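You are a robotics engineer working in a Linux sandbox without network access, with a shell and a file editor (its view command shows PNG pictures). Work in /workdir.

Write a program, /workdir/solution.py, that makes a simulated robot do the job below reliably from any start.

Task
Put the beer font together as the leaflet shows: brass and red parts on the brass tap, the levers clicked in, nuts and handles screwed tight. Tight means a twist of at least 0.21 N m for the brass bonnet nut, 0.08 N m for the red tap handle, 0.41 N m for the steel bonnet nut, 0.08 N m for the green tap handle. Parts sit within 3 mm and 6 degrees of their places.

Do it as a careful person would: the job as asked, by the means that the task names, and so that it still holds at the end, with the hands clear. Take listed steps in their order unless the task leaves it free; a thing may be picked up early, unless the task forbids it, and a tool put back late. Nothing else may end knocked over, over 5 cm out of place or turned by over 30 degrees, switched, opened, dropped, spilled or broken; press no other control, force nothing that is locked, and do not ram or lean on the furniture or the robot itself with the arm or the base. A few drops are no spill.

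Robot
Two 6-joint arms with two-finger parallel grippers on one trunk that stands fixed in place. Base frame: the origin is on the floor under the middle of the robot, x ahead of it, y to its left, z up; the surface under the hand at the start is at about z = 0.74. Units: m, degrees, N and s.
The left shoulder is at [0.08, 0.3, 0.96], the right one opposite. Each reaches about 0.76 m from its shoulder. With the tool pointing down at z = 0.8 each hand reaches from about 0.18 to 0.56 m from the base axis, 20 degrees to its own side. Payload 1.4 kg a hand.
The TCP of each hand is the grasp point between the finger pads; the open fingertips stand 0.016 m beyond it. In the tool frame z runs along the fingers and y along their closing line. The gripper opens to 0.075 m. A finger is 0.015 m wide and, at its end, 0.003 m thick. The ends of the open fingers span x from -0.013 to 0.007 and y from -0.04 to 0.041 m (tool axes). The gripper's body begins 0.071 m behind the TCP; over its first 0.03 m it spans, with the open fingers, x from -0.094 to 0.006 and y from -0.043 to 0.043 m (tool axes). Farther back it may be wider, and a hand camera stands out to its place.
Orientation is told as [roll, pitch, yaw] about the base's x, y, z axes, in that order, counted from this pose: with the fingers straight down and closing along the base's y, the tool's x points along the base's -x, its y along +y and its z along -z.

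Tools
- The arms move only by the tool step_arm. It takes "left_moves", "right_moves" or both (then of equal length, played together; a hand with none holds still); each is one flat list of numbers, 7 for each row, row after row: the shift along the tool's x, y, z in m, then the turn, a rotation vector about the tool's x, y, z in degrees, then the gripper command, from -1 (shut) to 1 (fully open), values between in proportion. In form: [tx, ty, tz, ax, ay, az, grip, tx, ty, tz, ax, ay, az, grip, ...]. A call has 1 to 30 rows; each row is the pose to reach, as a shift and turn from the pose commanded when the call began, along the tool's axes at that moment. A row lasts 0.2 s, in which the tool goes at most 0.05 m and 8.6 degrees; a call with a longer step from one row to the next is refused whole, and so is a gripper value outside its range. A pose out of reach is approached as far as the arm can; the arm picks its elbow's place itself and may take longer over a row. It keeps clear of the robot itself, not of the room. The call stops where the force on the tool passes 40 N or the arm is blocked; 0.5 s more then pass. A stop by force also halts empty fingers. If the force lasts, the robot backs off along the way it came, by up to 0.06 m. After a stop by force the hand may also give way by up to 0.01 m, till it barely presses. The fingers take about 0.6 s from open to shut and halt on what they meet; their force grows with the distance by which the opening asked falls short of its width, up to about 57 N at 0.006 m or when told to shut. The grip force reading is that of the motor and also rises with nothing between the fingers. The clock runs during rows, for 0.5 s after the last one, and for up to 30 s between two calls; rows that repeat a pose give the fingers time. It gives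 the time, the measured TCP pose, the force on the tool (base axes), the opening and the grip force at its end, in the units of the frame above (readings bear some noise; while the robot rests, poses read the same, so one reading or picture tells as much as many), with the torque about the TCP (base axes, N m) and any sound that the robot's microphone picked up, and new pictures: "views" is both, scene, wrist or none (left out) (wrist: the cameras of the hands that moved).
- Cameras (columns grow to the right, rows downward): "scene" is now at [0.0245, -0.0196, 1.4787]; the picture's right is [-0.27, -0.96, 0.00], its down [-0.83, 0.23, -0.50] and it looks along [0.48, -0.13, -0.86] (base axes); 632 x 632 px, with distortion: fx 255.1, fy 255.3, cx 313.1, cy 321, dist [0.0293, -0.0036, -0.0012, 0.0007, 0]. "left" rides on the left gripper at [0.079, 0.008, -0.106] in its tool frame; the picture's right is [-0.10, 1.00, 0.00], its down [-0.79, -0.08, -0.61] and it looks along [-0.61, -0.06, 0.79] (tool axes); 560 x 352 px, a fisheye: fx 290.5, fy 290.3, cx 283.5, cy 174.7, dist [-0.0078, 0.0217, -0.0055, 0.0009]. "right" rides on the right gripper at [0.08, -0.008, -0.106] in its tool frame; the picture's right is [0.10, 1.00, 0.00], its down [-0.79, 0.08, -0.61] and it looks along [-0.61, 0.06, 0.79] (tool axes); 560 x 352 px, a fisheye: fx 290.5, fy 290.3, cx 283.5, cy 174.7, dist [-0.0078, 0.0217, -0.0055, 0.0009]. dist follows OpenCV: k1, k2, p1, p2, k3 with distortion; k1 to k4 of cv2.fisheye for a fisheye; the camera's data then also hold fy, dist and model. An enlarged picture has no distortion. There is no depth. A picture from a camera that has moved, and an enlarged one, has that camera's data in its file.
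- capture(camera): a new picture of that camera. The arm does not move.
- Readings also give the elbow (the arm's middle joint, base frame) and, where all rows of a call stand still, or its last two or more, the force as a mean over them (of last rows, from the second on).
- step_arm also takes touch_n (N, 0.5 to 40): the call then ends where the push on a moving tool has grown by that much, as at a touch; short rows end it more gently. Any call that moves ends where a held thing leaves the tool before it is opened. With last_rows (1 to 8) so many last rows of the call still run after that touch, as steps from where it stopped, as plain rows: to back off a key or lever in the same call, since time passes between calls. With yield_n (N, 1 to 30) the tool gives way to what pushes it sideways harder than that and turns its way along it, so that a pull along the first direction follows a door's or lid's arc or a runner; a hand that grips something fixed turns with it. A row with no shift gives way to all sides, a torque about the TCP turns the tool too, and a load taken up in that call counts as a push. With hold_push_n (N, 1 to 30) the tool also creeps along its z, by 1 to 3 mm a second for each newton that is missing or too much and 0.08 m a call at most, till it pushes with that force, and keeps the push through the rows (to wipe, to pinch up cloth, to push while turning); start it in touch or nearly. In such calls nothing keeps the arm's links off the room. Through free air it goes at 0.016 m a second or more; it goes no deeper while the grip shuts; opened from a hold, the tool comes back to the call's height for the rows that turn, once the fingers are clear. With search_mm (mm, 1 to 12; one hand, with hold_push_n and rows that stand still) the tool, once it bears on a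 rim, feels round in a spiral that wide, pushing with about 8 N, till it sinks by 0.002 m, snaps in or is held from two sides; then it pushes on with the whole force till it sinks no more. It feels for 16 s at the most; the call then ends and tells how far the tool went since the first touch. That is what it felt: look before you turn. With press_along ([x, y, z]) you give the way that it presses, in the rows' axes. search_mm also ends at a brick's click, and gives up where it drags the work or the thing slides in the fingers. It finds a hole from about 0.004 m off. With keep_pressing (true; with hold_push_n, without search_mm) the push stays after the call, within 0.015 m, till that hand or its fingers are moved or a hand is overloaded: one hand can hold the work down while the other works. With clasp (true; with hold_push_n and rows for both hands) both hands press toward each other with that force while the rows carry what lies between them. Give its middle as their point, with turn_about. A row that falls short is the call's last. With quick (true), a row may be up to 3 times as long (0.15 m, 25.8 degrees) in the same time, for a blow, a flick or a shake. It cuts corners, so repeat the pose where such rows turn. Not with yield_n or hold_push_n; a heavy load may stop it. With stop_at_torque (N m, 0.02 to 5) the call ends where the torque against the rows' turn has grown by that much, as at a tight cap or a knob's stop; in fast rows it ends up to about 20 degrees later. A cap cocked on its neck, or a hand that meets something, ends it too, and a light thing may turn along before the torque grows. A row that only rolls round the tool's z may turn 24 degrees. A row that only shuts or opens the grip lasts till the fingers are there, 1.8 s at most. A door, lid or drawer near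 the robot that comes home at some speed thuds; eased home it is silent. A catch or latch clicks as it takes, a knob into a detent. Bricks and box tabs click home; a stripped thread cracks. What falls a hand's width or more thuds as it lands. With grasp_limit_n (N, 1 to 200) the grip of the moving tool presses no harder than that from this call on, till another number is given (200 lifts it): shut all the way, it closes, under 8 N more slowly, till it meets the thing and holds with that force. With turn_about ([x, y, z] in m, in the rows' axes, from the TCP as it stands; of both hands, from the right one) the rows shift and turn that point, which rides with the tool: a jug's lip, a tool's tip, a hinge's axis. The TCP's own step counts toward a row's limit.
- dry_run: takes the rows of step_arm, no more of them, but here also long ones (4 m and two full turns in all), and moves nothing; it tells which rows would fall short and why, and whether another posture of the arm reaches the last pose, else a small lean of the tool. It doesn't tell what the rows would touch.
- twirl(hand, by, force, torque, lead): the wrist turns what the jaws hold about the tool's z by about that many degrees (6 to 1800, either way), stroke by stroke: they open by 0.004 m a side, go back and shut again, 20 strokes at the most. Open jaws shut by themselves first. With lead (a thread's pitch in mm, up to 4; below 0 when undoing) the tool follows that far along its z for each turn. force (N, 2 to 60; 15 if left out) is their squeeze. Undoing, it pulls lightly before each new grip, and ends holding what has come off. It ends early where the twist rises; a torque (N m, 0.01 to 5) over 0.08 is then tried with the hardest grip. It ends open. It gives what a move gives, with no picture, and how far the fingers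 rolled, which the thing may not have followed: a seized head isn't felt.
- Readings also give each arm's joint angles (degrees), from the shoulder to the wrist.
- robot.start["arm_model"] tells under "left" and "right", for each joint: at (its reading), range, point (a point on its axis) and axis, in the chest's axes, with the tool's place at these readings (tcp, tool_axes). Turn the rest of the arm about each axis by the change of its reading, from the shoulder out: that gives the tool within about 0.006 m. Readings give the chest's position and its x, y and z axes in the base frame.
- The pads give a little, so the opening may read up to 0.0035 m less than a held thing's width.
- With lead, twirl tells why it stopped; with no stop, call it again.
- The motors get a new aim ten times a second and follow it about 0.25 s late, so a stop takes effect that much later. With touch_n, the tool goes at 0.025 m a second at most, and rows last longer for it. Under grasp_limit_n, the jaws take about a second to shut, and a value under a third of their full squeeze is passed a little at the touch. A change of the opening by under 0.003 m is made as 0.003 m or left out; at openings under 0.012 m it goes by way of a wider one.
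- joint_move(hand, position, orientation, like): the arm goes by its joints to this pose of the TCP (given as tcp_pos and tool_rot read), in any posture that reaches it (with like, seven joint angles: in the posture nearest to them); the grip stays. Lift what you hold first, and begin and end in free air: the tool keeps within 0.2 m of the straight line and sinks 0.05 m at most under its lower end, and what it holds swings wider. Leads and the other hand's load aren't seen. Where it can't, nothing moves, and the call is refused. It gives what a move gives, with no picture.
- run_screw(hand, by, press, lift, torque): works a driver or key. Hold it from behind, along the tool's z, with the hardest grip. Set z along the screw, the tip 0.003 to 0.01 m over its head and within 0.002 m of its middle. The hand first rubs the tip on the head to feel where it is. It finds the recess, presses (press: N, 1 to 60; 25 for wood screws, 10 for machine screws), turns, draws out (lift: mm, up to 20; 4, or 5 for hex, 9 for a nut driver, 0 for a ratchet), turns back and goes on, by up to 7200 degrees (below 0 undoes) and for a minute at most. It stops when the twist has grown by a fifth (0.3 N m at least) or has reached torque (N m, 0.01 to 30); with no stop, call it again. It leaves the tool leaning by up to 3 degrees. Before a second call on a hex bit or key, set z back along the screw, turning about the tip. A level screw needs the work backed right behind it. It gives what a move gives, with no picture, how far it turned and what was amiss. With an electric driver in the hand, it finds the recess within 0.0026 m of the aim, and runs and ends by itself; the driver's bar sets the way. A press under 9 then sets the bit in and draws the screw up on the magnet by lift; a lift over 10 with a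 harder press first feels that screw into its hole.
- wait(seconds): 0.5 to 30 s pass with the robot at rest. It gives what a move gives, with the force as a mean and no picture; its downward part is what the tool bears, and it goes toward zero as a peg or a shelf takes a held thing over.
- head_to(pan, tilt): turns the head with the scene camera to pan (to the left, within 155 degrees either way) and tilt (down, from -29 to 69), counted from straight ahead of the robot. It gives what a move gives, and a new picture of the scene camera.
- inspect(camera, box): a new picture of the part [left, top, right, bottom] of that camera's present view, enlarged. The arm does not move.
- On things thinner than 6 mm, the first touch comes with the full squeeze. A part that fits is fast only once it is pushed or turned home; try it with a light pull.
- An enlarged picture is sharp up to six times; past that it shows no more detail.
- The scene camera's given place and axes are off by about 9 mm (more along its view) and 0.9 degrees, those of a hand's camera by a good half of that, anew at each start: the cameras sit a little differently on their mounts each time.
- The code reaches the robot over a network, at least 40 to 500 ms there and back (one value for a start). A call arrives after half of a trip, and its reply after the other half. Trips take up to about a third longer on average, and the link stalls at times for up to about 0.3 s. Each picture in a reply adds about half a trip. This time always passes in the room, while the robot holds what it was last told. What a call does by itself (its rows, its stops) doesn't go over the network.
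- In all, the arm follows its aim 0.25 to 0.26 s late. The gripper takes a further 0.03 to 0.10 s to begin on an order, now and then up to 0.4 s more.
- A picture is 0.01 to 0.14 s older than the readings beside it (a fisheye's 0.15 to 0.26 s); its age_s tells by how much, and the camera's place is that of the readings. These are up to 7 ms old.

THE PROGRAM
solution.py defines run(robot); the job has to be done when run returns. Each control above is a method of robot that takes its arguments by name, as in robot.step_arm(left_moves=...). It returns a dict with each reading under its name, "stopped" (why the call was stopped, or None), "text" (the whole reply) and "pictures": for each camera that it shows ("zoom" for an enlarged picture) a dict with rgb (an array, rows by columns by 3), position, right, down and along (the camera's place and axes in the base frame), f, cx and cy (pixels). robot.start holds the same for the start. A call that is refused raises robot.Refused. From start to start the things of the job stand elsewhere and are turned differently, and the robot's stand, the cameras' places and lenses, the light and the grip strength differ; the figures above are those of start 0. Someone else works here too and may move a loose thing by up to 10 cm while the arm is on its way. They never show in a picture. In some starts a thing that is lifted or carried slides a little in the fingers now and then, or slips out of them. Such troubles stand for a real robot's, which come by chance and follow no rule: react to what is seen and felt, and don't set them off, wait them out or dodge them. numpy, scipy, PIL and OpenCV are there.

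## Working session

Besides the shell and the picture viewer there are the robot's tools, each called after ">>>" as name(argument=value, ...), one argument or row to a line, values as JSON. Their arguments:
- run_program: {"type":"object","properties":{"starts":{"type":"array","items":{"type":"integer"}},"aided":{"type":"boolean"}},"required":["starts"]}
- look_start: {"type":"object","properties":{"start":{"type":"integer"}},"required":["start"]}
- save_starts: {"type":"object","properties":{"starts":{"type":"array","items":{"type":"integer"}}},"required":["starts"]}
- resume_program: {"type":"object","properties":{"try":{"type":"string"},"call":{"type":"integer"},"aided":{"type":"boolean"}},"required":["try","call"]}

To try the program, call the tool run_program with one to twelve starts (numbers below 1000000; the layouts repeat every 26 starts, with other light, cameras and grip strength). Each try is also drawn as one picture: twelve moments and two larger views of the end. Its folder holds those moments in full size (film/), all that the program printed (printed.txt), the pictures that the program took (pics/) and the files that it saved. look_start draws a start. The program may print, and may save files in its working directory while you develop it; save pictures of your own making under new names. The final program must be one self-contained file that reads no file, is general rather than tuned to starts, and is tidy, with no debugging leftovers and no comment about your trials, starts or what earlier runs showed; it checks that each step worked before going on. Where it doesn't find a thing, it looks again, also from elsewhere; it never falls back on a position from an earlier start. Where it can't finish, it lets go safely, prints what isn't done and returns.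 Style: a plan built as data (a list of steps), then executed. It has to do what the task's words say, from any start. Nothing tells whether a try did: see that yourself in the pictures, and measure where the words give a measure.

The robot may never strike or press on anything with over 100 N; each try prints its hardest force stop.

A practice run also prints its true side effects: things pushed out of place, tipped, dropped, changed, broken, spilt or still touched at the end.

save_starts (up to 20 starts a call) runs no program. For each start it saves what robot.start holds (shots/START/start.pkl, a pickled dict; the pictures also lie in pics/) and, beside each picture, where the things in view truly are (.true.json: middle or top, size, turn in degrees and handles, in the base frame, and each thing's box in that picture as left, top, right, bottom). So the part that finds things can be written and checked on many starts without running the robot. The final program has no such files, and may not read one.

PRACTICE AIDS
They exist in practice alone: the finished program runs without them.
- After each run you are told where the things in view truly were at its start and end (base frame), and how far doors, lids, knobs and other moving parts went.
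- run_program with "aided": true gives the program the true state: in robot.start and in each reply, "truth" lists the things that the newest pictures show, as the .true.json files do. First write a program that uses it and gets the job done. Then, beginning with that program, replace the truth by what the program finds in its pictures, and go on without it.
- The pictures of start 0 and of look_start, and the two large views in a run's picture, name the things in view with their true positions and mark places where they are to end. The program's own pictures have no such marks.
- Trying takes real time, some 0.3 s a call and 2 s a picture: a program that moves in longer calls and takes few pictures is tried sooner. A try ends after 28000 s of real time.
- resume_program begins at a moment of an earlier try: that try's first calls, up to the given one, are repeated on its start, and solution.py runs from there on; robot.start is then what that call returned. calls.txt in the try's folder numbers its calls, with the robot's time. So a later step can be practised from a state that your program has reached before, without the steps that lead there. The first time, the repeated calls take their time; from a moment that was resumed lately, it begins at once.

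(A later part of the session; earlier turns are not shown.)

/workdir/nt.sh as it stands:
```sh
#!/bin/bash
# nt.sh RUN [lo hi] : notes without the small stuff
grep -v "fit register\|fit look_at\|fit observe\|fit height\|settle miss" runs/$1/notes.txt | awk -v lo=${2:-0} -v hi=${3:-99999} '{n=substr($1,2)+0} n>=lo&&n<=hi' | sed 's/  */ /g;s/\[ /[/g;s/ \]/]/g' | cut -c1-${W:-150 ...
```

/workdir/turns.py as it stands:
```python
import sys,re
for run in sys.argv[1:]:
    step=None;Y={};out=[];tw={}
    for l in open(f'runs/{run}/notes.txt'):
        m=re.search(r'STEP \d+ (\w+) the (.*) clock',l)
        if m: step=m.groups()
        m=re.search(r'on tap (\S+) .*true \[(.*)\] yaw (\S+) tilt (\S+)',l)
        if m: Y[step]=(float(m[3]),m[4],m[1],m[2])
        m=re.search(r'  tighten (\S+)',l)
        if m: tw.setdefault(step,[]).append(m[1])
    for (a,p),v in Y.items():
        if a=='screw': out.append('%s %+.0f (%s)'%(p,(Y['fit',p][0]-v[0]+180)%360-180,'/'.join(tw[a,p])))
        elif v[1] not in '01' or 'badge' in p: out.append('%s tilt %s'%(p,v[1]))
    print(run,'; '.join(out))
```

```bash
cd /workdir; cat src/d_vision.py; cat dev.py
```

```text
# ---------------------------------------------------------------------------------------------- shapes and their edges

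class Lathe:
    """A turned body about the z axis of a frame, from its cross-section: (radius, height) corners in millimetres."""
    GRID = 0.1 * MM

    def __init__(self, corners, frame=np.eye(4), smooth=()):
        self.corners, self.frame, self.smooth = np.array(corners, float) * MM, frame, smooth
        self.low = self.corners[:, 1].min() - 5 * self.GRID
        cells = np.round((self.corners - [0, self.low]) / self.GRID).astype(np.int32)
        section = cv2.fillPoly(np.zeros(cells.max(0)[::-1] + 6, np.uint8), [cells], 1)
        self.section = cv2.erode(section, np.ones((5, 5), np.uint8)) > 0

    def solid(self, frame):
        (_, low), (radius, high) = self.corners.min(0), self.corners.max(0)
        return Solid(frame @ self.frame @ pose(UP * (low + high) / 2), np.array([radius, radius, (high - low) / 2]), drum=True)

    def contains(self, points):
        local = apply(inverse(self.frame), points)
        column, row = np.hypot(local[:, 0], local[:, 1]) / self.GRID, (local[:, 2] - self.low) / self.GRID
        return self.section[np.clip(row, 0, len(self.section) - 1).astype(int), np.minimum(column, self.section.shape[1] - 1).astype(int)]

    def edges(self, eye, spacing):
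        """Points and tangents along the rims and along the outline that an eye sees."""
        x, y, z = apply(inverse(self.frame), eye)
        points, tangents = [], []
        runs = np.roll(self.corners, -1, 0) - self.corners
        for k, (radius, height) in enumerate(self.corners):
            if radius:
                a = np.linspace(0, 2 * np.pi, int(2 * np.pi * radius / spacing) + 1, endpoint=False)
                if k in self.smooth:
                    before, after = (dz * (x * np.cos(a) + y * np.sin(a) - radius) - dr * (z - height) for dr, dz in runs[[k - 1, k]])
                    a = a[before * after < 0]
                points.append(np.c_[radius * np.cos(a), radius * np.sin(a), height + 0 * a])
                tangents.append(np.c_[-np.sin(a), np.cos(a), 0 * a])
        for (r0, z0), (r1, z1) in zip(self.corners, self.corners[1:]):
            cosine = (r0 + (z - z0) * (r1 - r0) / (z1 - z0)) / max(np.hypot(x, y), 1e-9) if z1 > z0 and r0 else 2
            for a in np.arctan2(y, x) + np.arccos(cosine) * np.array([1, -1]) if abs(cosine) < 1 else ():
                ends = np.array([[r * np.cos(a), r * np.sin(a), h] for r, h in ((r0, z0), (r1, z1))])
                points.append(dots(*ends, spacing))
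                tangents.append(unit(ends[1] - ends[0]) + 0 * points[-1])
        return apply(self.frame, np.concatenate(points)), np.concatenate(tangents) @ self.frame[:3, :3].T


class Brick:
    """A box between two corners in millimetres."""

    def __init__(self, low, high):
        self.low, self.high = np.multiply(low, MM), np.multiply(high, MM)

    def solid(self, frame):
        return block(frame, self.low / MM, self.high / MM)

    def contains(self, points):
        return ((points > self.low + 0.2 * MM) & (points < self.high - 0.2 * MM)).all(-1)

    def edges(self, eye, spacing):
        corners = np.array(list(itertools.product(*zip(self.low, self.high))))
        return strokes([(a, b) for a, b in itertools.combinations(corners, 2) if (a != b).sum() == 1], spacing)


class Wire:
    """A line through some corners in millimetres. It hides nothing."""

    def __init__(self, corners):
        self.corners = np.multiply(corners, MM)

    def contains(self, points):
        return np.zeros(len(points), bool)

    def edges(self, eye, spacing):
        return strokes(list(zip(self.corners, self.corners[1:])), spacing)


def strokes(pairs, spacing):
    """Points and tangents along straight lines between pairs of ends."""
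    points = [dots(a, b, spacing) for a, b in pairs]
    return np.concatenate(points), np.concatenate([unit(b - a) + 0 * p for (a, b), p in zip(pairs, points)])


def dots(start, end, spacing):
    count = int(round(np.linalg.norm(end - start) / spacing))
    return start + (np.arange(count)[:, None] + 0.5) / max(count, 1) * (end - start)


def skin(shape, spacing=5 * MM):
    """Points all round a shape."""
    return np.concatenate([piece.edges(eye, spacing)[0] for piece in shape for eye in ([9, 0, 0], [0, 9, 0])])


def hidden(points, eye, things, reach=0.15):
    """Which points an eye can't see because one of some things, each a shape and its pose, is in between."""
    steps = np.linspace(0, 1, 36) ** 1.7 * reach
    probes = (points[:, None] + unit(eye - points)[:, None] * steps[:, None]).reshape(-1, 3)
    inside = np.zeros(len(probes), bool)
    for shape, frame in things:
        local = apply(inverse(frame), probes)
        for piece in shape:
            inside |= piece.contains(local)
    return inside.reshape(len(points), len(steps)).any(1)


def visible_edges(shape, frame, eye, spacing, cover=()):
    """The edges of a shape (a list of pieces), in its own frame, that neither itself nor the covering things hide."""
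    points, tangents = map(np.concatenate, zip(*(piece.edges(apply(inverse(frame), eye), spacing) for piece in shape)))
    seen = ~hidden(apply(frame, points), eye, [(shape, frame), *cover])
    return points[seen], tangents[seen]


def slopes(light, blur):
    """For each pixel how steeply the light changes, as a vector with twice the angle of that way."""
    light = cv2.GaussianBlur(light, (0, 0), blur)
    gx, gy = cv2.Sobel(light, -1, 1, 0) / 8, cv2.Sobel(light, -1, 0, 1) / 8
    return np.dstack([(gx * gx - gy * gy).mean(-1), (2 * gx * gy).mean(-1)])


def edge_field(view, blur):
    """For each pixel how surely an edge passes close by, as such a vector. The soft edges of shadows count little."""
    if not view.fields:
        light = np.log(view.rgb.astype(np.float32) + 12)
        tensor = slopes(light, 1.1)
        power, wide = np.linalg.norm(tensor, axis=-1) + 1e-9, np.linalg.norm(slopes(light, 4), axis=-1)
        ridge = (power / cv2.dilate(power, np.ones((3, 3), np.uint8))) ** 2 * np.clip(1.3 - 1.6 * wide / power, 0, 1)
        view.fields[0] = tensor * (ridge / (power + 0.025 ** 2))[..., None]
    level = max(0.7, 2 ** (round(2 * np.log2(blur)) / 2))
    if level not in view.fields:
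        spread = cv2.GaussianBlur(view.fields[0], (0, 0), level) * np.hypot(level, 0.7) * 1.4
        view.fields[level] = spread / np.maximum(np.linalg.norm(spread, axis=-1, keepdims=True), 1)
    return view.fields[level]


def agreement(view, points, tangents, frames, blur):
    """For each pose and edge point, from -1 to 1, how well the picture shows that edge; blur is in metres."""
    places = apply(frames, points)
    pixels = view.project(places)
    way = unit(view.project(places + 0.3 * MM * tangents @ np.swapaxes(frames[..., :3, :3], -1, -2)) - pixels)
    scale = view.focal[0] / np.median(np.linalg.norm(places - view.position, axis=-1))
    values = sample(edge_field(view, blur * scale), pixels)
    return view.inside(pixels, 2) * (values[..., 0] * (way[..., 1] ** 2 - way[..., 0] ** 2) - 2 * values[..., 1] * way[..., 0] * way[..., 1])


class Match:
    """Scores poses of a shape against a picture. What is visible is settled once, at a nearby pose, and edges
    that crowd together there share their weight."""

    def __init__(self, view, shape, frame, spacing, cover=()):
        points, tangents = visible_edges(shape, frame, view.position, spacing, cover)
        places = apply(frame, points)
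        seen = view.inside(view.project(places), 4) & ~screened(view.screens, places, view.position)
        rays = unit(places[seen] - view.position) * np.linalg.norm(frame[:3, 3] - view.position)
        self.view, self.points, self.tangents, self.usable = view, points[seen], tangents[seen], seen.sum() >= 8
        self.weights = 1 / np.exp(-(cdist(rays, rays) / spacing) ** 2).sum(1)

    def score(self, frames, blur):
        if not self.usable:
            return np.zeros(len(frames))
        return agreement(self.view, self.points, self.tangents, frames, blur) @ self.weights / self.weights.sum()


def moved(frame, centre, changes):
    """A pose shifted and turned about one of its points by each row of six numbers, in base axes."""
    changes = np.asarray(changes, float)
    return shifted(turned(frame, apply(frame, centre), rotation(changes[..., 3:])), changes[..., :3])


def fit(views, shape, frame, freedom, centre=(0, 0, 0), blurs=(1.5 * MM, 0.6 * MM, 0.2 * MM), spacing=1.5 * MM, cover=(), pull=0.004):
    """The pose near a guess at which a shape's edges fit the pictures best, and its score.

    Each row of freedom is one way in which the guess may be off, at its usual size. With a set of rows
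    for each picture, there is a pose for each picture too.
    """
    random, each = np.random.default_rng(0), np.broadcast_to(freedom, (len(views), *np.shape(freedom)[-2:]))
    best, spread = np.zeros(each.shape[1]), np.eye(each.shape[1])
    for stage, blur in enumerate(blurs):
        matches = [Match(view, shape, moved(frame, centre, best @ rows), spacing, cover) for view, rows in zip(views, each)]
        for turn in range(5):
            tries = random.multivariate_normal(best, spread, 90 if stage or turn else 150 * len(best))
            tries[0] = best
            scores = sum(match.score(moved(frame, centre, tries @ rows), blur) for match, rows in zip(matches, each))
            scores /= max(sum(match.usable for match in matches), 1)
            order = np.argsort(pull * (tries ** 2).sum(1) - scores)
            best, score = tries[order[0]], scores[order[0]]
            offsets = tries[order[:14]] - best
            spread = 0.25 * spread * (turn > 0 or stage > 0) + offsets.T @ offsets / 14 + 1e-6 * np.eye(len(best))
    return moved(frame, centre, best @ np.array(freedom)), float(score)


def freedom(shift=(0, 0, 0), turn=(0, 0, 0), axes=np.eye(3)):
    """Rows for fit: shifts in millimetres along the given axes and turns in degrees about them."""
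    rows = np.diag(np.r_[np.multiply(shift, MM), np.multiply(turn, DEG)]) @ np.kron(np.eye(2), axes.T)
    return rows[abs(rows).sum(1) > 0]


def tint(rgb, colour):
    """How surely each pixel has a colour, from 0 to 1."""
    red, green, blue = np.moveaxis(np.log(rgb.astype(np.float32) + 8), -1, 0)
    warm, yellow = red - green, green - blue
    grey = (0.3 - np.hypot(warm, yellow)) / 0.15
    conditions = {'red': [(warm - 0.9 * yellow - 0.45) / 0.25],
                  'green': [(-warm - 0.1) / 0.2, (yellow - 0.1) / 0.15],
                  'brass': [(yellow - 0.5 * warm - 0.27) / 0.1, (warm + 0.05) / 0.1],
                  'steel': [grey],
                  'white': [grey, (green - 4.3) / 0.3],
                  'black': [grey + 1, (4.6 - green) / 0.3]}
    return np.clip(np.min(conditions[colour], 0), 0, 1)


def outline(view, points):
    """The convex outline of some points in a picture."""
    return cv2.convexHull(np.round(np.clip(view.project(points), -1e4, 1e4)).astype(np.int32))


def painted(view, points, colour, band=0):
    """The share of a colour within the outline of some points or, with a band of so many pixels, round it."""
    hull = outline(view, points)
    left, top, width, height = cv2.boundingRect(np.clip(np.r_[hull - band, hull + band], 0, view.size - 1).astype(np.int32))
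    area = cv2.fillConvexPoly(np.zeros((height, width), np.uint8), hull - [left, top], 1)
    if band:
        area = cv2.dilate(area, np.ones((2 * band + 1,) * 2, np.uint8)) - area
    return float((tint(view.rgb[top:top + height, left:left + width], colour) * area).sum() / max(area.sum(), 1))


def templates(view, shape, frame, spacing, stride):
    """Weights for a shape's edges and colour, weights for edges that run on beyond its ends, and the pixel at which both begin."""
    points, tangents = visible_edges(shape, frame, view.position, spacing)
    low, high = points[:, 2].min(), points[:, 2].max()
    beyond = points + UP * 0.45 * (high - low) * np.sign(points[:, 2:] - (low + high) / 2)
    runs_on = (frame[2, 2] < 0.7) & (abs(tangents[:, 2]) > 0.7) & ((beyond[:, 2] < low) | (beyond[:, 2] > high))
    layer = np.repeat([0, 1], [len(points), runs_on.sum()])
    points, tangents = np.r_[points, beyond[runs_on]], np.r_[tangents, tangents[runs_on]]
    pixels = view.project(apply(frame, points)) / stride
    way = unit(view.project(apply(frame, points + MM * tangents)) / stride - pixels)
    corner = np.floor(pixels.min(0)).astype(int) - 4
    columns, rows = np.round(pixels - corner).astype(int).T
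    out = np.zeros((2, rows.max() + 5, columns.max() + 5, 3), np.float32)
    out[layer, rows, columns, :2] = np.c_[way[:, 1] ** 2 - way[:, 0] ** 2, -2 * way[:, 0] * way[:, 1]]
    out /= np.linalg.norm(out[0], axis=-1).sum()
    inner = cv2.fillConvexPoly(np.zeros(out.shape[1:3], np.uint8), outline(view, apply(frame, skin(shape[:1]))) // stride - corner, 1)
    rim = cv2.dilate(inner, np.ones((7, 7), np.uint8)) - inner
    out[0, ..., 2] = 0.6 * (inner / inner.sum() - rim / rim.sum())
    return out, corner


def search(bench, shape, stances, colour, blur, count, trust=1.0, cell=0.2):
    """The poses on the whole bench map at which a shape's edges and colour fit best, in any of some stances, and their scores.

    Trust weighs the two layers of the edge field and the colour, pixel by pixel.
    """
    stride = max(1, round(blur / bench.step))
    layers = np.dstack([edge_field(bench, blur / bench.step), cv2.blur(tint(bench.rgb, colour), (stride, stride))])
    coloured = ndimage.maximum_filter(cv2.blur(layers[::stride, ::stride, 2], (3, 3)), 25) > 0.4
    layers = (layers * trust)[::stride, ::stride].astype(np.float32)
    best, choice = np.zeros(coloured.shape), np.zeros(coloured.shape, int)
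    side = int(cell / bench.step / stride)
    for row, column in itertools.product(range(0, len(layers), side), range(0, layers.shape[1], side)):
        middle, window = np.array([column, row]) + side // 2, np.s_[row:row + side, column:column + side]
        for k, stance in enumerate(stances if coloured[window].any() else ()):
            weights, corner = templates(bench, shape, shifted(stance, bench.place(middle * stride) * [1, 1, 0]), 1.5 * blur, stride)
            size = np.add(best[window].shape, weights.shape[1:3]) - 1
            patch = cv2.warpAffine(layers, np.c_[np.eye(2), side // 2 - corner], size[::-1])
            itself, beyond = (cv2.matchTemplate(patch, layer, cv2.TM_CCORR) for layer in weights)
            scores = (itself - np.maximum(beyond, 0)) * coloured[window]
            choice[window][scores > best[window]] = k
            best[window] = np.maximum(best[window], scores)
    peaks = np.argwhere((best == ndimage.maximum_filter(best, 9)) & (best > 0))
    peaks = tuple(peaks[np.argsort(-best[tuple(peaks.T)])[:count]].T)
    return shifted(stances[choice[peaks]], bench.place(np.array(peaks[::-1]).T * stride) * [1, 1, 0]), best[peaks]

# ---- dev helpers
import pickle,sys,time,os
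from PIL import Image
np.set_printoptions(precision=1,suppress=True,linewidth=220)
LOG=[];BASE=[0];OUT=[];SHOTS=[];FITS=[]
_print=print
def note(*a):
    OUT.append(' '.join(['[%d]'%(BASE[0]+len(LOG))]+[str(x) for x in a]))
def print(*a,**k): note('PRINT',*a);_print(OUT[-1][:110])
_call=Link.call
def _logged(self,control,**a):
    r=_call(self,control,**a)
    d={k:v for k,v in r.items() if k not in('pictures','arm_model')}
    d['call']=control;d['args']=a;LOG.append(d)
    odd=[l for l in r['text'].split('\n') if l.startswith(('heard','stopped','the ')) or 'out of reach' in l]
    if odd: note('  !!',control,' | '.join(odd)[:200])
    return r
Link.call=_logged
def draw2(v,items,size=330):
    im=(255*(v.rgb/255.)**0.75).astype(np.uint8)
    for (shape,frame),c in zip(items,((0,255,255),(255,0,255),(255,255,0))):
        p,t=visible_edges(shape,frame,v.position,2*MM);p=apply(frame,p);p=p[~screened(v.screens,p,v.position)]
        for u in v.project(p): cv2.circle(im,tuple(int(x) for x in np.round(np.clip(u,-9,9999)*16)),18,c,-1,cv2.LINE_AA,4)
    if v.frame[2,1]>0: im=im[::-1,::-1]
    return cv2.resize(im,(size,size),interpolation=cv2.INTER_AREA)
_fit=fit
def fit(views,shape,frame,ways,centre=(0,0,0),*a,**k):
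    t=time.process_time();P0,s=_fit(views,shape,frame,ways,centre,*a,**k);P=P0 if P0.ndim==2 else P0[-1];who=sys._getframe(1)
    if who.f_code.co_name.startswith('<'): who=who.f_back
    who=who.f_code.co_name
    if who not in('lying_loose','find_holders','on_holders','find_font'):
        enc=lambda sh:[(type(p).__name__,{k:v for k,v in p.__dict__.items() if k!='section'}) for p in sh]
        if all(type(v) is View for v in views): FITS.append(dict(n=BASE[0]+len(LOG),who=who,views=[v.__dict__|dict(rgb=int(v.rgb.sum(dtype=np.int64)),fields={},screens=[s.astype(np.float32) for s in v.screens]) for v in views],shape=enc(shape),frame=frame,ways=ways,centre=centre,a=a,cover=[(enc(s),f) for s,f in k.get('cover',())[:1]],P=P,s=s))
        note('    fit',who,'%.2f'%s,'d',(apply(P,centre)-apply(frame,centre))*1000,'r',rotation_vector(P[:3,:3]@frame[:3,:3].T)/DEG,'%.1fs'%(time.process_time()-t))
        if who not in('register','sight_bench_from') and (who!='height_on_tap' or not sys._getframe(1).f_locals['fits']) and (who!='observe' or not sys._getframe(1).f_locals['fits'] or s>sys._getframe(1).f_locals['fits'][0][1]+0.04):
            for i,v in enumerate(views):
                im=draw2(v,[(shape,P0 if P0.ndim==2 else P0[i])]+list(k.get('cover',()))[:1]*(who!='spot_on_bench'));cv2.putText(im,'%d %s %.2f'%(BASE[0]+len(LOG),who,s),(3,12),0,0.42,(255,255,0),1,cv2.LINE_AA);SHOTS.append((BASE[0]+len(LOG),cv2.imencode('.jpg',im[...,::-1])[1]))
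    return P0,s
NAMES={'badge':'beer badge','lever':'tap lever','ring':'bearing ring','nut':'bonnet nut','collar':'collar','handle':'tap handle'}
def true_of(job,part,near=None):
    c=[t for t in job.link.readings.get('truth',[]) if t['name']==f'{part.colour} {NAMES[part.kind]}']
    if near is not None: c.sort(key=lambda t:np.linalg.norm(np.array(t['centre'])-near))
    return c[0] if c else None
def tt(job,part,near=None):
    t=true_of(job,part,near);return t and 'true %s yaw %s tilt %s'%(t['centre'],t['yaw'],t['tilt'])
def hl(T): return 'head %.0f lean %.0f side %.0f'%(np.degrees(np.arctan2(-T[0,1],T[1,1])),np.degrees(np.arccos(-T[2,2])),np.degrees(np.arcsin(T[2,1])))
def hook(cls,name,after):
    f=getattr(cls,name)
    def g(self,*a,**k):
        r=f(self,*a,**k);after(self,r,*a,**k);return r
    setattr(cls,name,g)
def _way(p,w): w.hand and note('  way',p.part,w.hand.side,'tap' if w.to_tap else 'REGRASP','m %.2f'%w.merit,'w %.0f'%(w.grip.width*1000),'at',p.part.middle*1000,'take',hl(w.source@w.grip.tool),'leave',hl(w.target@w.grip.tool))
hook(Planner,'way',_way)
def _obs(j,seen,*a):
    h=j.hold.way.hand;rel=j.hold.frame[:3,3]-j.hold.way.target[:3,3]
    note('  seen',rel*1000,'tilt',j.hold.frame[:2,2]/DEG,'err',j.hold.error*1000,'F',h.reading('contact_force'),'gap %.1f'%(h.gap*1000),tt(j,j.hold.part,j.hold.frame[:3,3]))
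hook(Job,'observe',_obs)
hook(Job,'post_spotter',lambda j,r,*a:note('  spotter','head' if r is j.head else hl(r.tool)))
hook(Job,'height_on_tap',lambda j,r,part,eyes,h,*a:note('  on tap %.1f (%.1f) score %.2f'%(r[0]*1000,h*1000,r[1]),tt(j,part,j.scene.mount(part)[:3,3])))
hook(Hand,'squeeze',lambda h,r,f:note('    squeeze',f,'gap %.1f'%(h.gap*1000),'F',h.reading('contact_force'),hl(h.tool)))
hook(Hand,'come_down',lambda h,r,goal,*a:note('    settle miss',(h.tool-goal)[:3,3]*1000,'lead',h.lead/DEG))
hook(Calibration,'fit',lambda c,r,*a:note('  calibration rms %.2f'%r,len(c.sights),'head',c.head*np.r_[[1000]*3,[1/DEG]*3],*[c.seats[s]*np.r_[[1000]*3,[1/DEG]*3] for s in PARKED]))
def _follow(h,r,tools,lead=0,**k):
    if k or (np.ndim(lead) and len(tools)==2 and np.allclose(tools[0],tools[1]) and h.grip==-1):
        F,M=h.reading('contact_force'),h.reading('wrist_torque');note('    turn',hl(h.tool),'F',F,'Mz %.2f'%M[2],'miss',(h.tool-tools[-1])[:3,3]*1000,(r or '')[:50])
hook(Hand,'follow',_follow)
hook(Job,'tighten',lambda j,r,h,*a:note('  tighten %.2f'%r,[(t['name'][-6:],t['yaw']) for t in j.link.readings.get('truth',[]) if t['centre'][2]>0.9 and abs(t['centre'][1]-h.tool[1,3])<0.05 and ('nut' in t['name'] or 'handle' in t['name'])]))
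def _survey(sc,r,head):
    T={}
    for d in LOG[-12:]:
        for t in d.get('truth',[]): T[t['name'],t['centre'][1]>sc.font[1,3] and 'ring' in t['name']]=t
    o=[]
    for p in sc.parts.values():
        if p.fitted: continue
        c=[t for t in T.values() if t['name']==f'{p.colour} {NAMES[p.kind]}']
        if p.frame is None: o.append(f'{p}: NONE');continue
        e=min([p.middle-t['centre'] for t in c],key=np.linalg.norm,default=None)
        o.append(f'{p.tap[0]}{p.kind[:3]} '+('?' if e is None else str(np.round(e*1000).astype(int))))
    note('  survey font',sc.font[:3,3]*1000,len(sc.holders),' '.join(o))
hook(Scene,'survey',_survey)
def save_state(job,k):
    sc=job.scene;b=sc.bench
    pickle.dump(dict(n=BASE[0]+len(LOG),k=k,cal=(job.calibration.head,job.calibration.flex,job.calibration.zeros,job.calibration.seats),font=sc.font,leaflet=sc.leaflet,holders=sc.holders,
        parts={key:(p.frame,p.fitted) for key,p in sc.parts.items()},hands=[(h.grip,h.aim,h.mount) for h in job.hands],told=job.head.lens.told,readings={k:v for k,v in job.link.readings.items() if k not in('pictures',)}),open(f'state{k}.pkl','wb'))
    if k==1: save_fixed(job)
def save_fixed(job):
    b=job.scene.bench;f=b.fields;b.fields={};pickle.dump(dict(bench={k:(v.astype(np.uint8) if k in('rgb','seen') else v) for k,v in b.__dict__.items() if k!='points'},head=job.head.lens.__dict__|dict(fields={}),lenses=[h.lens.__dict__|dict(fields={}) for h in job.hands],arms={s:a.__dict__ for s,a in job.calibration.arms.items()}),open('fixed.pkl','wb'));b.fields=f
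def make(cls,d):
    o=object.__new__(cls);o.__dict__.update(d);return o
def load_state(robot,run,k,fixed=None):
    S=pickle.load(open(f'/workdir/runs/{run}/state{k}.pkl','rb'));X=pickle.load(open(f'/workdir/runs/{fixed or run}/fixed.pkl','rb'));BASE[0]=S['n']
    link=make(Link,dict(robot=robot,readings={**S['readings'],**(robot.start if robot else {})},sounds=[]));cal=Calibration({s:make(Arm,d) for s,d in X['arms'].items()});cal.head,cal.flex,cal.zeros,cal.seats=S['cal']
    hands=[make(Hand,dict(link=link,side=s,calibration=cal,arm=cal.arms[s],grip=g,aim=a,mount=m,lens=make(View,l))) for s,(g,a,m),l in zip(PARKED,S['hands'],X['lenses'])]
    sc=Scene();sc.font,sc.leaflet,sc.holders=S['font'],S['leaflet'],S['holders'];b=sc.bench=make(BenchMap,X['bench']);b.points=b.place(np.stack(np.meshgrid(*map(np.arange,b.size)),-1))
    for key,(f,fitted) in S['parts'].items(): sc.parts[key].frame,sc.parts[key].fitted=f,fitted
    job=make(Job,dict(link=link,calibration=cal,hands=hands,scene=sc,head=make(Head,dict(link=link,calibration=cal,lens=make(View,X['head']))),hold=None,calibrated=True,attempt=0))
    return job
def _step(name):
    f=getattr(Job,name)
    def g(self,*a):
        k=PLAN.index((name,*a));note('STEP',k,describe(name,*a),'clock',self.link.readings['clock'],'cpu %.0f'%time.process_time())
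        r=f(self,*a);save_state(self,k+1);flush();return r
    setattr(Job,name,g)
for _n in('prepare','fit','screw','finish'): _step(_n)
def flush():
    open('notes.txt','w').write('\n'.join(OUT)+'\n');pickle.dump(SHOTS,open('shots.pkl','wb'));pickle.dump(FITS,open('fits.pkl','wb'))
def run(robot):
    try: main(robot)
    except Exception:
        import traceback;note(traceback.format_exc());_print(traceback.format_exc()[-600:])
    finally: note('END clock',LOG and LOG[-1].get('clock'),'cpu %.0f'%time.process_time());flush();pickle.dump(LOG,open('log.pkl','wb'))
```

```bash
cd /workdir; python3 turns.py 038_start4 038_start7 038_start8 038_start10 038_start11 038_start12; W=190 ./nt.sh 038_start7 625 740
```

```text
038_start4 red badge tilt 0; green badge tilt 0; brass nut +20 (0.54); red handle -1 (0.29); steel nut +23 (0.65/0.67/0.78); green handle +1 (0.39)
038_start7 red badge tilt 0; green badge tilt 0; brass nut +21 (0.52); red handle +0 (0.33); steel nut tilt 180
038_start8 red badge tilt 0; green badge tilt 0; brass nut +20 (0.53); red handle +0 (0.29); steel nut +19 (0.76); green handle +14 (0.41)
038_start10 red badge tilt 0; green badge tilt 0; brass nut +16 (0.42); red handle +1 (0.31/0.40/0.29); steel nut +22 (0.66/0.64/0.67); green handle +0 (0.35)
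038_start11 red badge tilt 0; green badge tilt 0; brass nut +18 (0.52); red handle +1 (0.42); steel nut +21 (0.57/0.71); green handle +0 (0.28)
038_start12 red badge tilt 0; green badge tilt 0; brass nut +20 (0.60); red handle +0 (0.29/0.42/0.38/0.34); steel nut +22 (0.72); green handle +0 (0.38)
[625] seen [-0.2 -0.8 8.4] tilt [-0.2 0.4] err [-0.5 -0.4 1.9] F [2.2 0.5 0.7] gap 20.7 true [0.578, -0.152, 0.987] yaw -153.0 tilt 2
[630] on tap -0.1 (0.0) score 0.53 true [0.578, -0.153, 0.978] yaw -153.0 tilt 0
[630] STEP 12 fit the steel nut clock 1174.2 cpu 150
[630] way steel nut right tap m 1.09 w 31 at [516.2 105.3 748.2] take head -0 lean 47 side 0 leave head -0 lean 47 side 0
[636] fit spot_on_bench 0.72 d [1.6 0.3 0.8] r [0. 0. 0.] 0.2s
[639] squeeze 30 gap 30.9 F [-1.8 -1.1 1.7] head 0 lean 47 side 0
[641] !! step_arm stopped in row 5 (right hand): the held thing left the tool; the commanded pose is now the measured one
[642] PRINT fit the steel nut: the arm did not get there: stopped in row 5 (right hand): the held thing left the tool; the commanded pose is now the measured one
[642] STEP 12 fit the steel nut clock 1200.4 cpu 151
[644] PRINT fit the steel nut: it slipped from the fingers
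[657] survey font [587.7 -72.8 740.8] 4 snut [4 18 -1] scol [16 18 -1] shan [2 10 -2]
[657] STEP 12 fit the steel nut clock 1214.8 cpu 163
[660] spotter head -60 lean 77 side -0
[663] on tap -2.9 (-4.0) score 0.07 true [0.596, 0.116, 0.749] yaw 166.0 tilt 180
[663] way steel nut left REGRASP m 1.03 w 31 at [599.8 133.9 748.2] take head -40 lean 40 side 0 leave head -90 lean 40 side 0
[668] fit spot_on_bench 0.52 d [-0.8 2.2 -0.7] r [0. 0. 0.] 0.2s
[671] squeeze 30 gap 31.3 F [-0.6 0.8 3.4] head -40 lean 40 side -0
[678] way steel nut right tap m 1.09 w 31 at [417.7 -41.6 749.] take head -40 lean 47 side 0 leave head -0 lean 47 side 0
[684] fit spot_on_bench 0.56 d [2.9 1.6 0.6] r [0. 0. 0.] 0.2s
[687] squeeze 30 gap 31.1 F [-0.4 -1.8 0.] head -40 lean 47 side -0
[692] spotter head -60 lean 90 side 0
[695] seen [-2.7 0.9 46.2] tilt [1.6 -0.4] err [-0.4 1.9 1.8] F [1.3 0.6 -0.1] gap 31.1 true [0.575, -0.151, 1.031] yaw 152.0 tilt 180
[699] seen [-0.1 0.5 25.1] tilt [-0.2 -0.4] err [-1.2 1.9 2.1] F [0.4 0.4 -0.8] gap 31.1 true [0.578, -0.151, 1.01] yaw 153.0 tilt 179
[703] seen [-0.2 0.6 17.9] tilt [-0.5 -0.5] err [-1. 1.9 1.9] F [0.9 -0.5 -1.] gap 31.1 true [0.577, -0.151, 1.003] yaw 153.0 tilt 178
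[707] seen [0.7 0.4 5.5] tilt [-1.5 -0.9] err [-1.7 1.4 3.8] F [-3.3 -0.5 7.5] gap 31.1 true [0.578, -0.152, 0.99] yaw 153.0 tilt 177
[712] seen [0.8 0.2 5.3] tilt [-0.5 -0.3] err [-2.3 1.8 5.6] F [-11.7 -1.6 13.] gap 31.1 true [0.579, -0.152, 0.99] yaw 154.0 tilt 178
[717] seen [0.9 0.1 5.2] tilt [1.1 -0.3] err [-2.8 2. 7.9] F [-16.4 -2. 19.] gap 31.1 true [0.579, -0.152, 0.99] yaw 154.0 tilt 180
[717] PRINT fit the steel nut: it does not go all the way on
[733] survey font [587.7 -72.8 740.8] 4 scol [16 18 -1] shan [2 10 -2]
[733] STEP 12 fit the steel nut clock 1362.7 cpu 191
[736] spotter head -70 lean 64 side -0
[739] on tap 5.0 (-4.0) score 0.42 true [0.579, -0.152, 0.99] yaw 152.0 tilt 180
```

```bash
cd /workdir; for r in 4 8 10 11 12; do echo == $r; grep -E "PRINT|!!" runs/038_start$r/notes.txt | grep -v "heard\|twist\|torque" | cut -c1-200; done; sed -n 1,110p src/a_core.py
```

```text
== 4
[296]   !! step_arm right hand out of reach, approached as far as the arm can: row 17 (row 17: the arm can't take that pose from this posture; short by 0.022 m and 7.0 degrees)
[297] PRINT fit the brass nut: the arm did not get there: out of reach
[301]   !! step_arm right hand out of reach, approached as far as the arm can: row 22 (row 22: the arm can't take that pose from this posture; short by 0.03 m and 7.0 degrees)
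[302] PRINT fit the brass nut: the arm did not get there: out of reach
[990] PRINT The beer font is put together.
== 8
[358]   !! step_arm stopped in row 6 (left hand): the force on the tool passed its limit at 42 N (the readings are from after the stop); the commanded pose is now the measured one
[359] PRINT fit the brass collar: the arm did not get there: stopped in row 6 (left hand): the force on the tool passed its limit at 42 N (the readings are from after the stop); the commanded pose is 
[910] PRINT The beer font is put together.
== 10
[548] PRINT screw the red handle: it is not seen in its place
[585] PRINT screw the red handle: it is not seen in its place
[932] PRINT fit the green handle: the tap is not clearly in sight
[939] PRINT fit the green handle: the tap is not clearly in sight
[973] PRINT fit the green handle: the tap is not clearly in sight
[980] PRINT fit the green handle: the tap is not clearly in sight
[1116] PRINT The beer font is put together.
== 11
[821]   !! step_arm left hand out of reach, approached as far as the arm can: row 29 (row 29: the arm can't take that pose from this posture; short by 0.005 m and 2.0 degrees)
[822] PRINT screw the green handle: the arm did not get there: out of reach
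[913] PRINT The beer font is put together.
== 12
[514] PRINT screw the red handle: it is not seen in its place
[552] PRINT screw the red handle: it is not seen in its place
[590] PRINT screw the red handle: it is not seen in its place
[948] PRINT The beer font is put together.
"""Assemble a two-tap beer font with two arms.

The robot maps the bench with its head camera, calibrates both arms against that map, and then works
through PLAN. Lengths are in metres and angles in radians unless a name says otherwise. A pose is a
4 x 4 matrix in the base frame.
"""
import contextlib
import itertools
from dataclasses import dataclass

import cv2
import numpy as np
from scipy import ndimage
from scipy.optimize import least_squares
from scipy.spatial import ConvexHull
from scipy.spatial.distance import cdist
from scipy.spatial.transform import Rotation

MM = 0.001
DEG = np.pi / 180
TABLE = 0.74
UP = np.array([0.0, 0.0, 1.0])
TOOL_DOWN = np.diag([-1.0, 1.0, -1.0])
FULL_GAP = 0.075


class Trouble(Exception):
    """A step did not work out."""


# ---------------------------------------------------------------------------------------------- geometry

def unit(v):
    v = np.asarray(v, float)
    return v / np.maximum(np.linalg.norm(v, axis=-1, keepdims=True), 1e-12)


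def wrap(angle):
    return (angle + np.pi) % (2 * np.pi) - np.pi


def rotation(vector):
    return Rotation.from_rotvec(np.array(vector, float)).as_matrix()


def rotation_vector(matrix):
    return Rotation.from_matrix(matrix).as_rotvec()


def about(axis, angle):
    """Rotation matrices about the coordinate axis 0, 1 or 2, for any array of angles."""
    angle = np.asarray(angle, float)
    i, j = (axis + 1) % 3, (axis + 2) % 3
    out = np.zeros(angle.shape + (3, 3))
    out[..., axis, axis] = 1
    out[..., i, i] = out[..., j, j] = np.cos(angle)
    out[..., j, i] = np.sin(angle)
    out[..., i, j] = -np.sin(angle)
    return out


def pose(position=(0, 0, 0), axes=np.eye(3)):
    position, axes = np.asarray(position, float), np.asarray(axes, float)
    out = np.zeros(np.broadcast_shapes(position.shape[:-1], axes.shape[:-2]) + (4, 4))
    out[..., :3, :3], out[..., :3, 3], out[..., 3, 3] = axes, position, 1
    return out


def small_pose(six):
    return pose(six[:3], rotation(six[3:]))


def inverse(frame):
    back = np.swapaxes(frame[..., :3, :3], -1, -2)
    return pose(-np.einsum('...ij,...j->...i', back, frame[..., :3, 3]), back)


def apply(frame, points):
    """Points (n x 3, or one) carried by one pose or by each of many."""
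    points = np.asarray(points, float)
    if points.ndim == 1:
        return frame[..., :3, :3] @ points + frame[..., :3, 3]
    return points @ np.swapaxes(frame[..., :3, :3], -1, -2) + frame[..., None, :3, 3]


def shifted(frame, shift):
    return pose(frame[..., :3, 3] + shift, frame[..., :3, :3])


def turned(frame, centre, matrix):
    return pose(centre + np.einsum('...ij,...j->...i', matrix, frame[..., :3, 3] - centre), matrix @ frame[..., :3, :3])


def along(position, axis):
    """A pose whose z axis is the given one."""
    axis = unit(axis)
    side = unit(np.cross(UP if abs(axis[2]) < 0.7 else [1, 0, 0], axis))
    return pose(position, np.array([np.cross(side, axis), side, axis]).T)


def tool_axes(heading, lean):
    """The fingers lean from straight down toward the heading; they close along a level line."""
    return about(2, heading) @ about(1, -np.asarray(lean)) @ TOOL_DOWN


def line(start, end, step=0.02, turn=6 * DEG):
    """Evenly spaced poses after start, up to end."""
    shift, spin = end[:3, 3] - start[:3, 3], rotation_vector(end[:3, :3] @ start[:3, :3].T)
    count = int(max(1, np.ceil(np.linalg.norm(shift) / step), np.ceil(np.linalg.norm(spin) / turn)))
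    share = np.arange(1, count + 1)[:, None] / count
```

```bash
cd /workdir; sed -n 110,260p src/a_core.py; W=170 ./nt.sh 038_start8 335 365
```

```text
    share = np.arange(1, count + 1)[:, None] / count
    return pose(start[:3, 3] + share * shift, rotation(share * spin) @ start[:3, :3])


class Arm:
    """Closed-form kinematics: a turning base, three parallel pitch joints and a two-joint wrist."""
    JOINTS = [0, 1, 3, 4, 5, 6]
    HOME = np.radians([0, 0, 90, 90, 90, 0])

    def __init__(self, start, side):
        model = start['arm_model'][side]
        at = np.radians(model['at'])[self.JOINTS]
        axes = unit(np.array(model['axis'])[self.JOINTS])
        points = np.array(model['point'])[self.JOINTS] + np.round(start['chest position'], 3)
        self.limits = np.radians(model['range'])[self.JOINTS]
        frame, home_points, home_axes = np.eye(4), [], []
        for point, axis, change in zip(points, axes, self.HOME - at):
            home_points.append(apply(frame, point))
            home_axes.append(frame[:3, :3] @ axis)
            frame = frame @ turned(np.eye(4), point, rotation(axis * change))
        base, shoulder, elbow, knuckle, side_joint, roll_joint = home_points
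        wrist = np.array([roll_joint[0], base[1], side_joint[2]])
        flat = np.array([1, 0, 1])
        self.signs = np.sign([home_axes[0][2], home_axes[4][0], home_axes[5][2]])
        self.base = base
        self.links = [(b - a) * flat for a, b in zip((base, shoulder, elbow, knuckle), (shoulder, elbow, knuckle, wrist))]
        self.reach = TOOL_DOWN.T @ ((apply(frame, np.array(model['tcp']) + np.round(start['chest position'], 3)) - wrist) * flat)

    def chain(self, q):
        """The poses of the four links, at shoulder, elbow, knuckle and wrist, and the pose of the tool."""
        d = np.asarray(q) - self.HOME
        yaw = about(2, self.signs[0] * d[..., 0])
        pitch, place, links = 0 * d[..., 0], self.base, []
        for k, link in enumerate(self.links):
            pitch = pitch + (d[..., k] if k else 0)
            axes = yaw @ about(1, pitch)
            place = place + axes @ link
            links.append(pose(place, axes))
        axes = axes @ about(0, self.signs[1] * d[..., 4]) @ about(2, self.signs[2] * d[..., 5]) @ TOOL_DOWN
        return links, pose(place + axes @ self.reach, axes)

    def forward(self, q):
        return self.chain(q)[1]

    def levers(self, q):
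        """The lever of the hand's weight about each joint."""
        links, tool = self.chain(q)
        weight = apply(tool, np.array([-0.03, 0, -0.13]))
        axes = [link[..., :3, 1] for link in links[:3]] + [self.signs[1] * links[3][..., :3, 0]]
        levers = [(np.cross(UP, weight - link[..., :3, 3]) * axis).sum(-1) for link, axis in zip(links, axes)]
        return np.stack([0 * levers[0], *levers, 0 * levers[0]], -1)

    def jacobian(self, q):
        """How the tool shifts and turns with each joint, for each of some postures."""
        here, there = self.forward(q)[:, None], self.forward(q[:, None] + 1e-5 * np.eye(6))
        spin = (there @ inverse(here))[..., [2, 0, 1], [1, 2, 0]]
        return np.swapaxes(np.concatenate([(there - here)[..., :3, 3], spin], -1), 1, 2) / 1e-5

    def solve(self, tool):
        """Joint angles for tool poses; where the arm is too short, it stretches toward them."""
        wrist = apply(tool, -self.reach) - self.base
        yaw = np.arctan2(wrist[..., 1], wrist[..., 0])
        m = about(2, -yaw) @ tool[..., :3, :3] @ TOOL_DOWN
        pitch = np.arctan2(m[..., 0, 2], m[..., 2, 2])
        side = np.arcsin(np.clip(-m[..., 1, 2], -1, 1))
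        roll = np.arctan2(m[..., 1, 0], m[..., 1, 1])
        first, upper, fore, last = (link[2] + 1j * link[0] for link in self.links)
        span = wrist[..., 2] + 1j * np.hypot(wrist[..., 0], wrist[..., 1]) - first - last * np.exp(1j * pitch)
        cosine = (abs(span) ** 2 - abs(upper) ** 2 - abs(fore) ** 2) / (2 * abs(upper) * abs(fore))
        elbow = np.arccos(np.clip(cosine, -1, np.cos(4 * DEG))) - np.angle(fore / upper)
        shoulder = np.angle(span / (upper + fore * np.exp(1j * elbow)))
        return self.HOME + np.stack([self.signs[0] * yaw, shoulder, elbow, pitch - shoulder - elbow,
                                     self.signs[1] * side, self.signs[2] * roll], -1)

    def slack(self, q):
        """The least angle left to a joint's limit or to a stretched elbow; negative where out of reach."""
        low = self.limits[:, 0].copy()
        low[2] = 34 * DEG
        return np.minimum(q - low, self.limits[:, 1] - q).min(-1)


class View:
    """A picture with its lens and its camera's pose (x right, y down, z along the view)."""

    def __init__(self, picture):
        self.rgb = np.ascontiguousarray(picture['rgb'])
        self.told = pose(picture['position'], Rotation.from_matrix(
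            np.array([picture['right'], picture['down'], picture['along']]).T).as_matrix())
        self.frame = self.told
        self.focal = np.array([picture['f'], picture.get('fy', picture['f'])], float)
        self.centre = np.array([picture['cx'], picture['cy']], float)
        self.model = picture.get('model')
        self.dist = np.array(picture.get('dist', ()), float)
        self.fields, self.screens = {}, []

    @property
    def position(self):
        return self.frame[:3, 3]

    @property
    def size(self):
        return np.array(self.rgb.shape[1::-1])

    def shift(self, shift):
        """Move the camera, and with it the things that block its view."""
        self.frame = shifted(self.frame, shift)
        self.screens = [np.c_[faces[:, :3], faces[:, 3] - faces[:, :3] @ shift] for faces in self.screens]

    def project(self, points, frame=None):
        frame = self.frame if frame is None else frame
        local = (points - frame[:3, 3]) @ frame[:3, :3]
        flat = local[..., :2] / np.maximum(local[..., 2:], 1e-4)
        r2 = (flat ** 2).sum(-1, keepdims=True)
        if self.model == 'fisheye':
            angle = np.arctan(np.sqrt(r2 + 1e-12))
            flat = flat * angle * np.polyval(np.r_[self.dist[::-1], 1], angle ** 2) / np.sqrt(r2 + 1e-12)
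        elif self.model:
            k1, k2, p1, p2, k3 = self.dist
            x, y, r2 = flat[..., :1], flat[..., 1:], np.minimum(r2, 4)
            flat = flat * np.polyval([k3, k2, k1, 1], r2) + np.concatenate(
                [2 * p1 * x * y + p2 * (r2 + 2 * x * x), 2 * p2 * x * y + p1 * (r2 + 2 * y * y)], -1)
        return flat * self.focal + self.centre

    def rays(self, pixels):
        pixels = np.asarray(pixels, float)
        flat = (pixels - self.centre) / self.focal
        if self.model:
            undistort = cv2.fisheye.undistortPoints if self.model == 'fisheye' else cv2.undistortPoints
            flat = undistort(flat.reshape(-1, 1, 2), np.eye(3), self.dist).reshape(pixels.shape)
        return unit(np.concatenate([flat, np.ones_like(flat[..., :1])], -1) @ self.frame[:3, :3].T)

    def on_level(self, pixels, height):
        return at_height(self.position, self.rays(pixels), height)

    def inside(self, pixels, margin=0):
        return ((pixels >= margin) & (pixels <= self.size - 1 - margin)).all(-1)


def at_height(origin, rays, height):
    return origin + rays * (height - origin[2]) / rays[..., 2:]


def sample(image, pixels):
    """Bilinear samples of an image at an array of pixel places."""
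    flat = np.clip(pixels, -1e4, 1e4).reshape(-1, 2).astype(np.float32)
    padded = np.resize(flat, (-(-len(flat) // 1024), 1024, 2))
    out = cv2.remap(image, padded, None, cv2.INTER_LINEAR, borderMode=cv2.BORDER_REPLICATE)
    return out.reshape((-1,) + image.shape[2:])[:len(flat)].reshape(pixels.shape[:-1] + image.shape[2:])
[335] turn head -90 lean 69 side -1 F [-3. -1.6 0.6] Mz 0.03 miss [0.2 -0.9 -2.8] 
[338] squeeze 25 gap 31.2 F [1.2 -2.3 0.7] head 20 lean 70 side 1
[339] !! step_arm stopped in row 21 (left hand): the torque grew by the amount asked; the commanded pose is now the measured one
[340] turn head -77 lean 70 side -0 F [0.6 -0.9 0.3] Mz 0.06 miss [-1.4 -2.3 -3.9] stopped in row 21 (left hand): the torque grew by 
[343] squeeze 50 gap 30.8 F [0.4 -1.2 2.2] head 20 lean 70 side 1
[344] turn head 18 lean 70 side 0 F [3. -3.7 2.] Mz 0.37 miss [1.7 1.5 -1.2] 
[345] turn head 15 lean 71 side 0 F [1.6 -2.5 0.7] Mz 0.17 miss [1.4 1.1 -1.5] 
[346] turn head 12 lean 71 side 0 F [3. -2.3 0.3] Mz 0.18 miss [1.1 0.6 -1.7] 
[347] turn head 9 lean 70 side 0 F [3.8 -3.4 -0.1] Mz 0.27 miss [0.8 0.3 -1.5] 
[348] turn head 6 lean 71 side -0 F [3. -2.9 0.3] Mz 0.27 miss [1.1 0.5 -1.7] 
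[349] turn head 3 lean 70 side -0 F [3.5 -4. -0.9] Mz 0.64 miss [1.3 0.7 -1.4] 
[350] turn head 0 lean 70 side -1 F [3.8 -3.3 -0.5] Mz 0.39 miss [1.2 0.5 -1.9] 
[351] tighten 0.53 [('et nut', -101.0)]
[353] spotter head 79 lean 64 side 0
[356] on tap -8.2 (-8.0) score 0.56 true [0.528, -0.028, 0.977] yaw -101.0 tilt 0
[356] STEP 7 fit the brass collar clock 663.4 cpu 113
[356] way brass collar right tap m 0.75 w 20 at [356.9 12.3 744.1] take head -40 lean 40 side 0 leave head 30 lean 40 side 0
[358] !! step_arm stopped in row 6 (left hand): the force on the tool passed its limit at 42 N (the readings are from after the stop); the commanded pose is now the measu
[359] PRINT fit the brass collar: the arm did not get there: stopped in row 6 (left hand): the force on the tool passed its limit at 42 N (the readings are from after the
```

```bash
cd /workdir; W=170 ./nt.sh 038_start4 280 312; W=170 ./nt.sh 038_start11 812 826; cat off2.py sh.py
```

```text
[282] on tap 0.1 (0.0) score 0.56 true [0.479, 0.072, 0.978] yaw 163.0 tilt 0
[282] STEP 5 fit the brass nut clock 423.1 cpu 100
[282] way brass nut left tap m 1.13 w 31 at [512. 322.3 748.2] take head -90 lean 32 side 0 leave head -0 lean 32 side 0
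[287] fit spot_on_bench 0.51 d [-0.6 -2.6 0.7] r [0. 0. 0.] 0.2s
[290] squeeze 30 gap 30.8 F [1.2 1. 4.1] head -90 lean 32 side 0
[296] !! step_arm right hand out of reach, approached as far as the arm can: row 17 (row 17: the arm can't take that pose from this posture; short by 0.022 m and 7.0 degr
[297] PRINT fit the brass nut: the arm did not get there: out of reach
[298] STEP 5 fit the brass nut clock 466.7 cpu 105
[301] !! step_arm right hand out of reach, approached as far as the arm can: row 22 (row 22: the arm can't take that pose from this posture; short by 0.03 m and 7.0 degre
[302] PRINT fit the brass nut: the arm did not get there: out of reach
[814] seen [0.6 -0.4 28.] tilt [0.3 1.1] err [-2.8 -1.3 0.7] F [2.4 -2.4 0.7] gap 19.2 true [0.528, -0.152, 1.05] yaw -178.0 tilt 0
[819] on tap 27.3 (27.0) score 0.48 true [0.528, -0.152, 1.05] yaw -178.0 tilt 0
[819] STEP 16 screw the green handle clock 1611.1 cpu 178
[821] !! step_arm left hand out of reach, approached as far as the arm can: row 29 (row 29: the arm can't take that pose from this posture; short by 0.005 m and 2.0 degre
[822] PRINT screw the green handle: the arm did not get there: out of reach
import glob,os
os.environ['OMP_NUM_THREADS']='1'
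for _f in sorted(glob.glob('/workdir/src/[a-x]_*.py'))+['/workdir/dev.py']: exec(compile(open(_f).read(),_f,'exec'))
import builtins
print=builtins.print
def note(*a): print(*a)

import json
def lv(p):
    d=json.load(open(p+'.json'));d['rgb']=np.array(Image.open(p+'.png').convert('RGB'));return View(d)
def load_fits(run,pick=lambda f:True):
    F=[f for f in pickle.load(open(f'/workdir/runs/{run}/fits.pkl','rb')) if pick(f)];want={tuple(np.round(v['centre'],1)) for f in F for v in f['views']};ims={}
    for p in glob.glob(f'/workdir/runs/{run}/pics/*.json'):
        d=json.load(open(p))
        if any(abs(d['cx']-w[0])+abs(d['cy']-w[1])<0.3 for w in want):
            im=np.array(Image.open(p[:-5]+'.png').convert('RGB'));ims[int(im.sum(dtype=np.int64))]=im
    dec=lambda sh:[Lathe(d['corners']/MM,d['frame'],d['smooth']) if t=='Lathe' else Wire(d['corners']/MM) if t=='Wire' else Brick(d['low']/MM,d['high']/MM) for t,d in sh]
    for f in F:
        f['views']=[make(View,v|dict(rgb=ims[v['rgb']])) for v in f['views']];f['shape']=dec(f['shape']);f['cover']=[(dec(s),x) for s,x in f['cover']]
    return F
def sheet(ims,cols=4,path='/workdir/pics/a.png'):
    size=ims[0].shape[0];c=min(len(ims),cols);W=np.zeros((size*-(-len(ims)//c),size*c,3),np.uint8)
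    for k,i in enumerate(ims): W[k//c*size:k//c*size+size,k%c*size:k%c*size+size]=i
    cv2.imwrite(path,W[...,::-1])
import pickle,sys,cv2,numpy as np
run=sys.argv[1];lo,hi=(int(sys.argv[2]),int(sys.argv[3])) if len(sys.argv)>2 else (0,10**9);size=int(sys.argv[4]) if len(sys.argv)>4 else 250
ims=[cv2.resize(cv2.imdecode(j,1),(size,size),interpolation=cv2.INTER_AREA) for n,j in pickle.load(open(f'runs/{run}/shots.pkl','rb')) if lo<=n<=hi][:24]
c=min(len(ims),1500//size);W=np.zeros((size*-(-len(ims)//c),size*c,3),np.uint8)
for k,i in enumerate(ims): W[k//c*size:k//c*size+size,k%c*size:k%c*size+size]=i
cv2.imwrite('pics/a.png',W)
```

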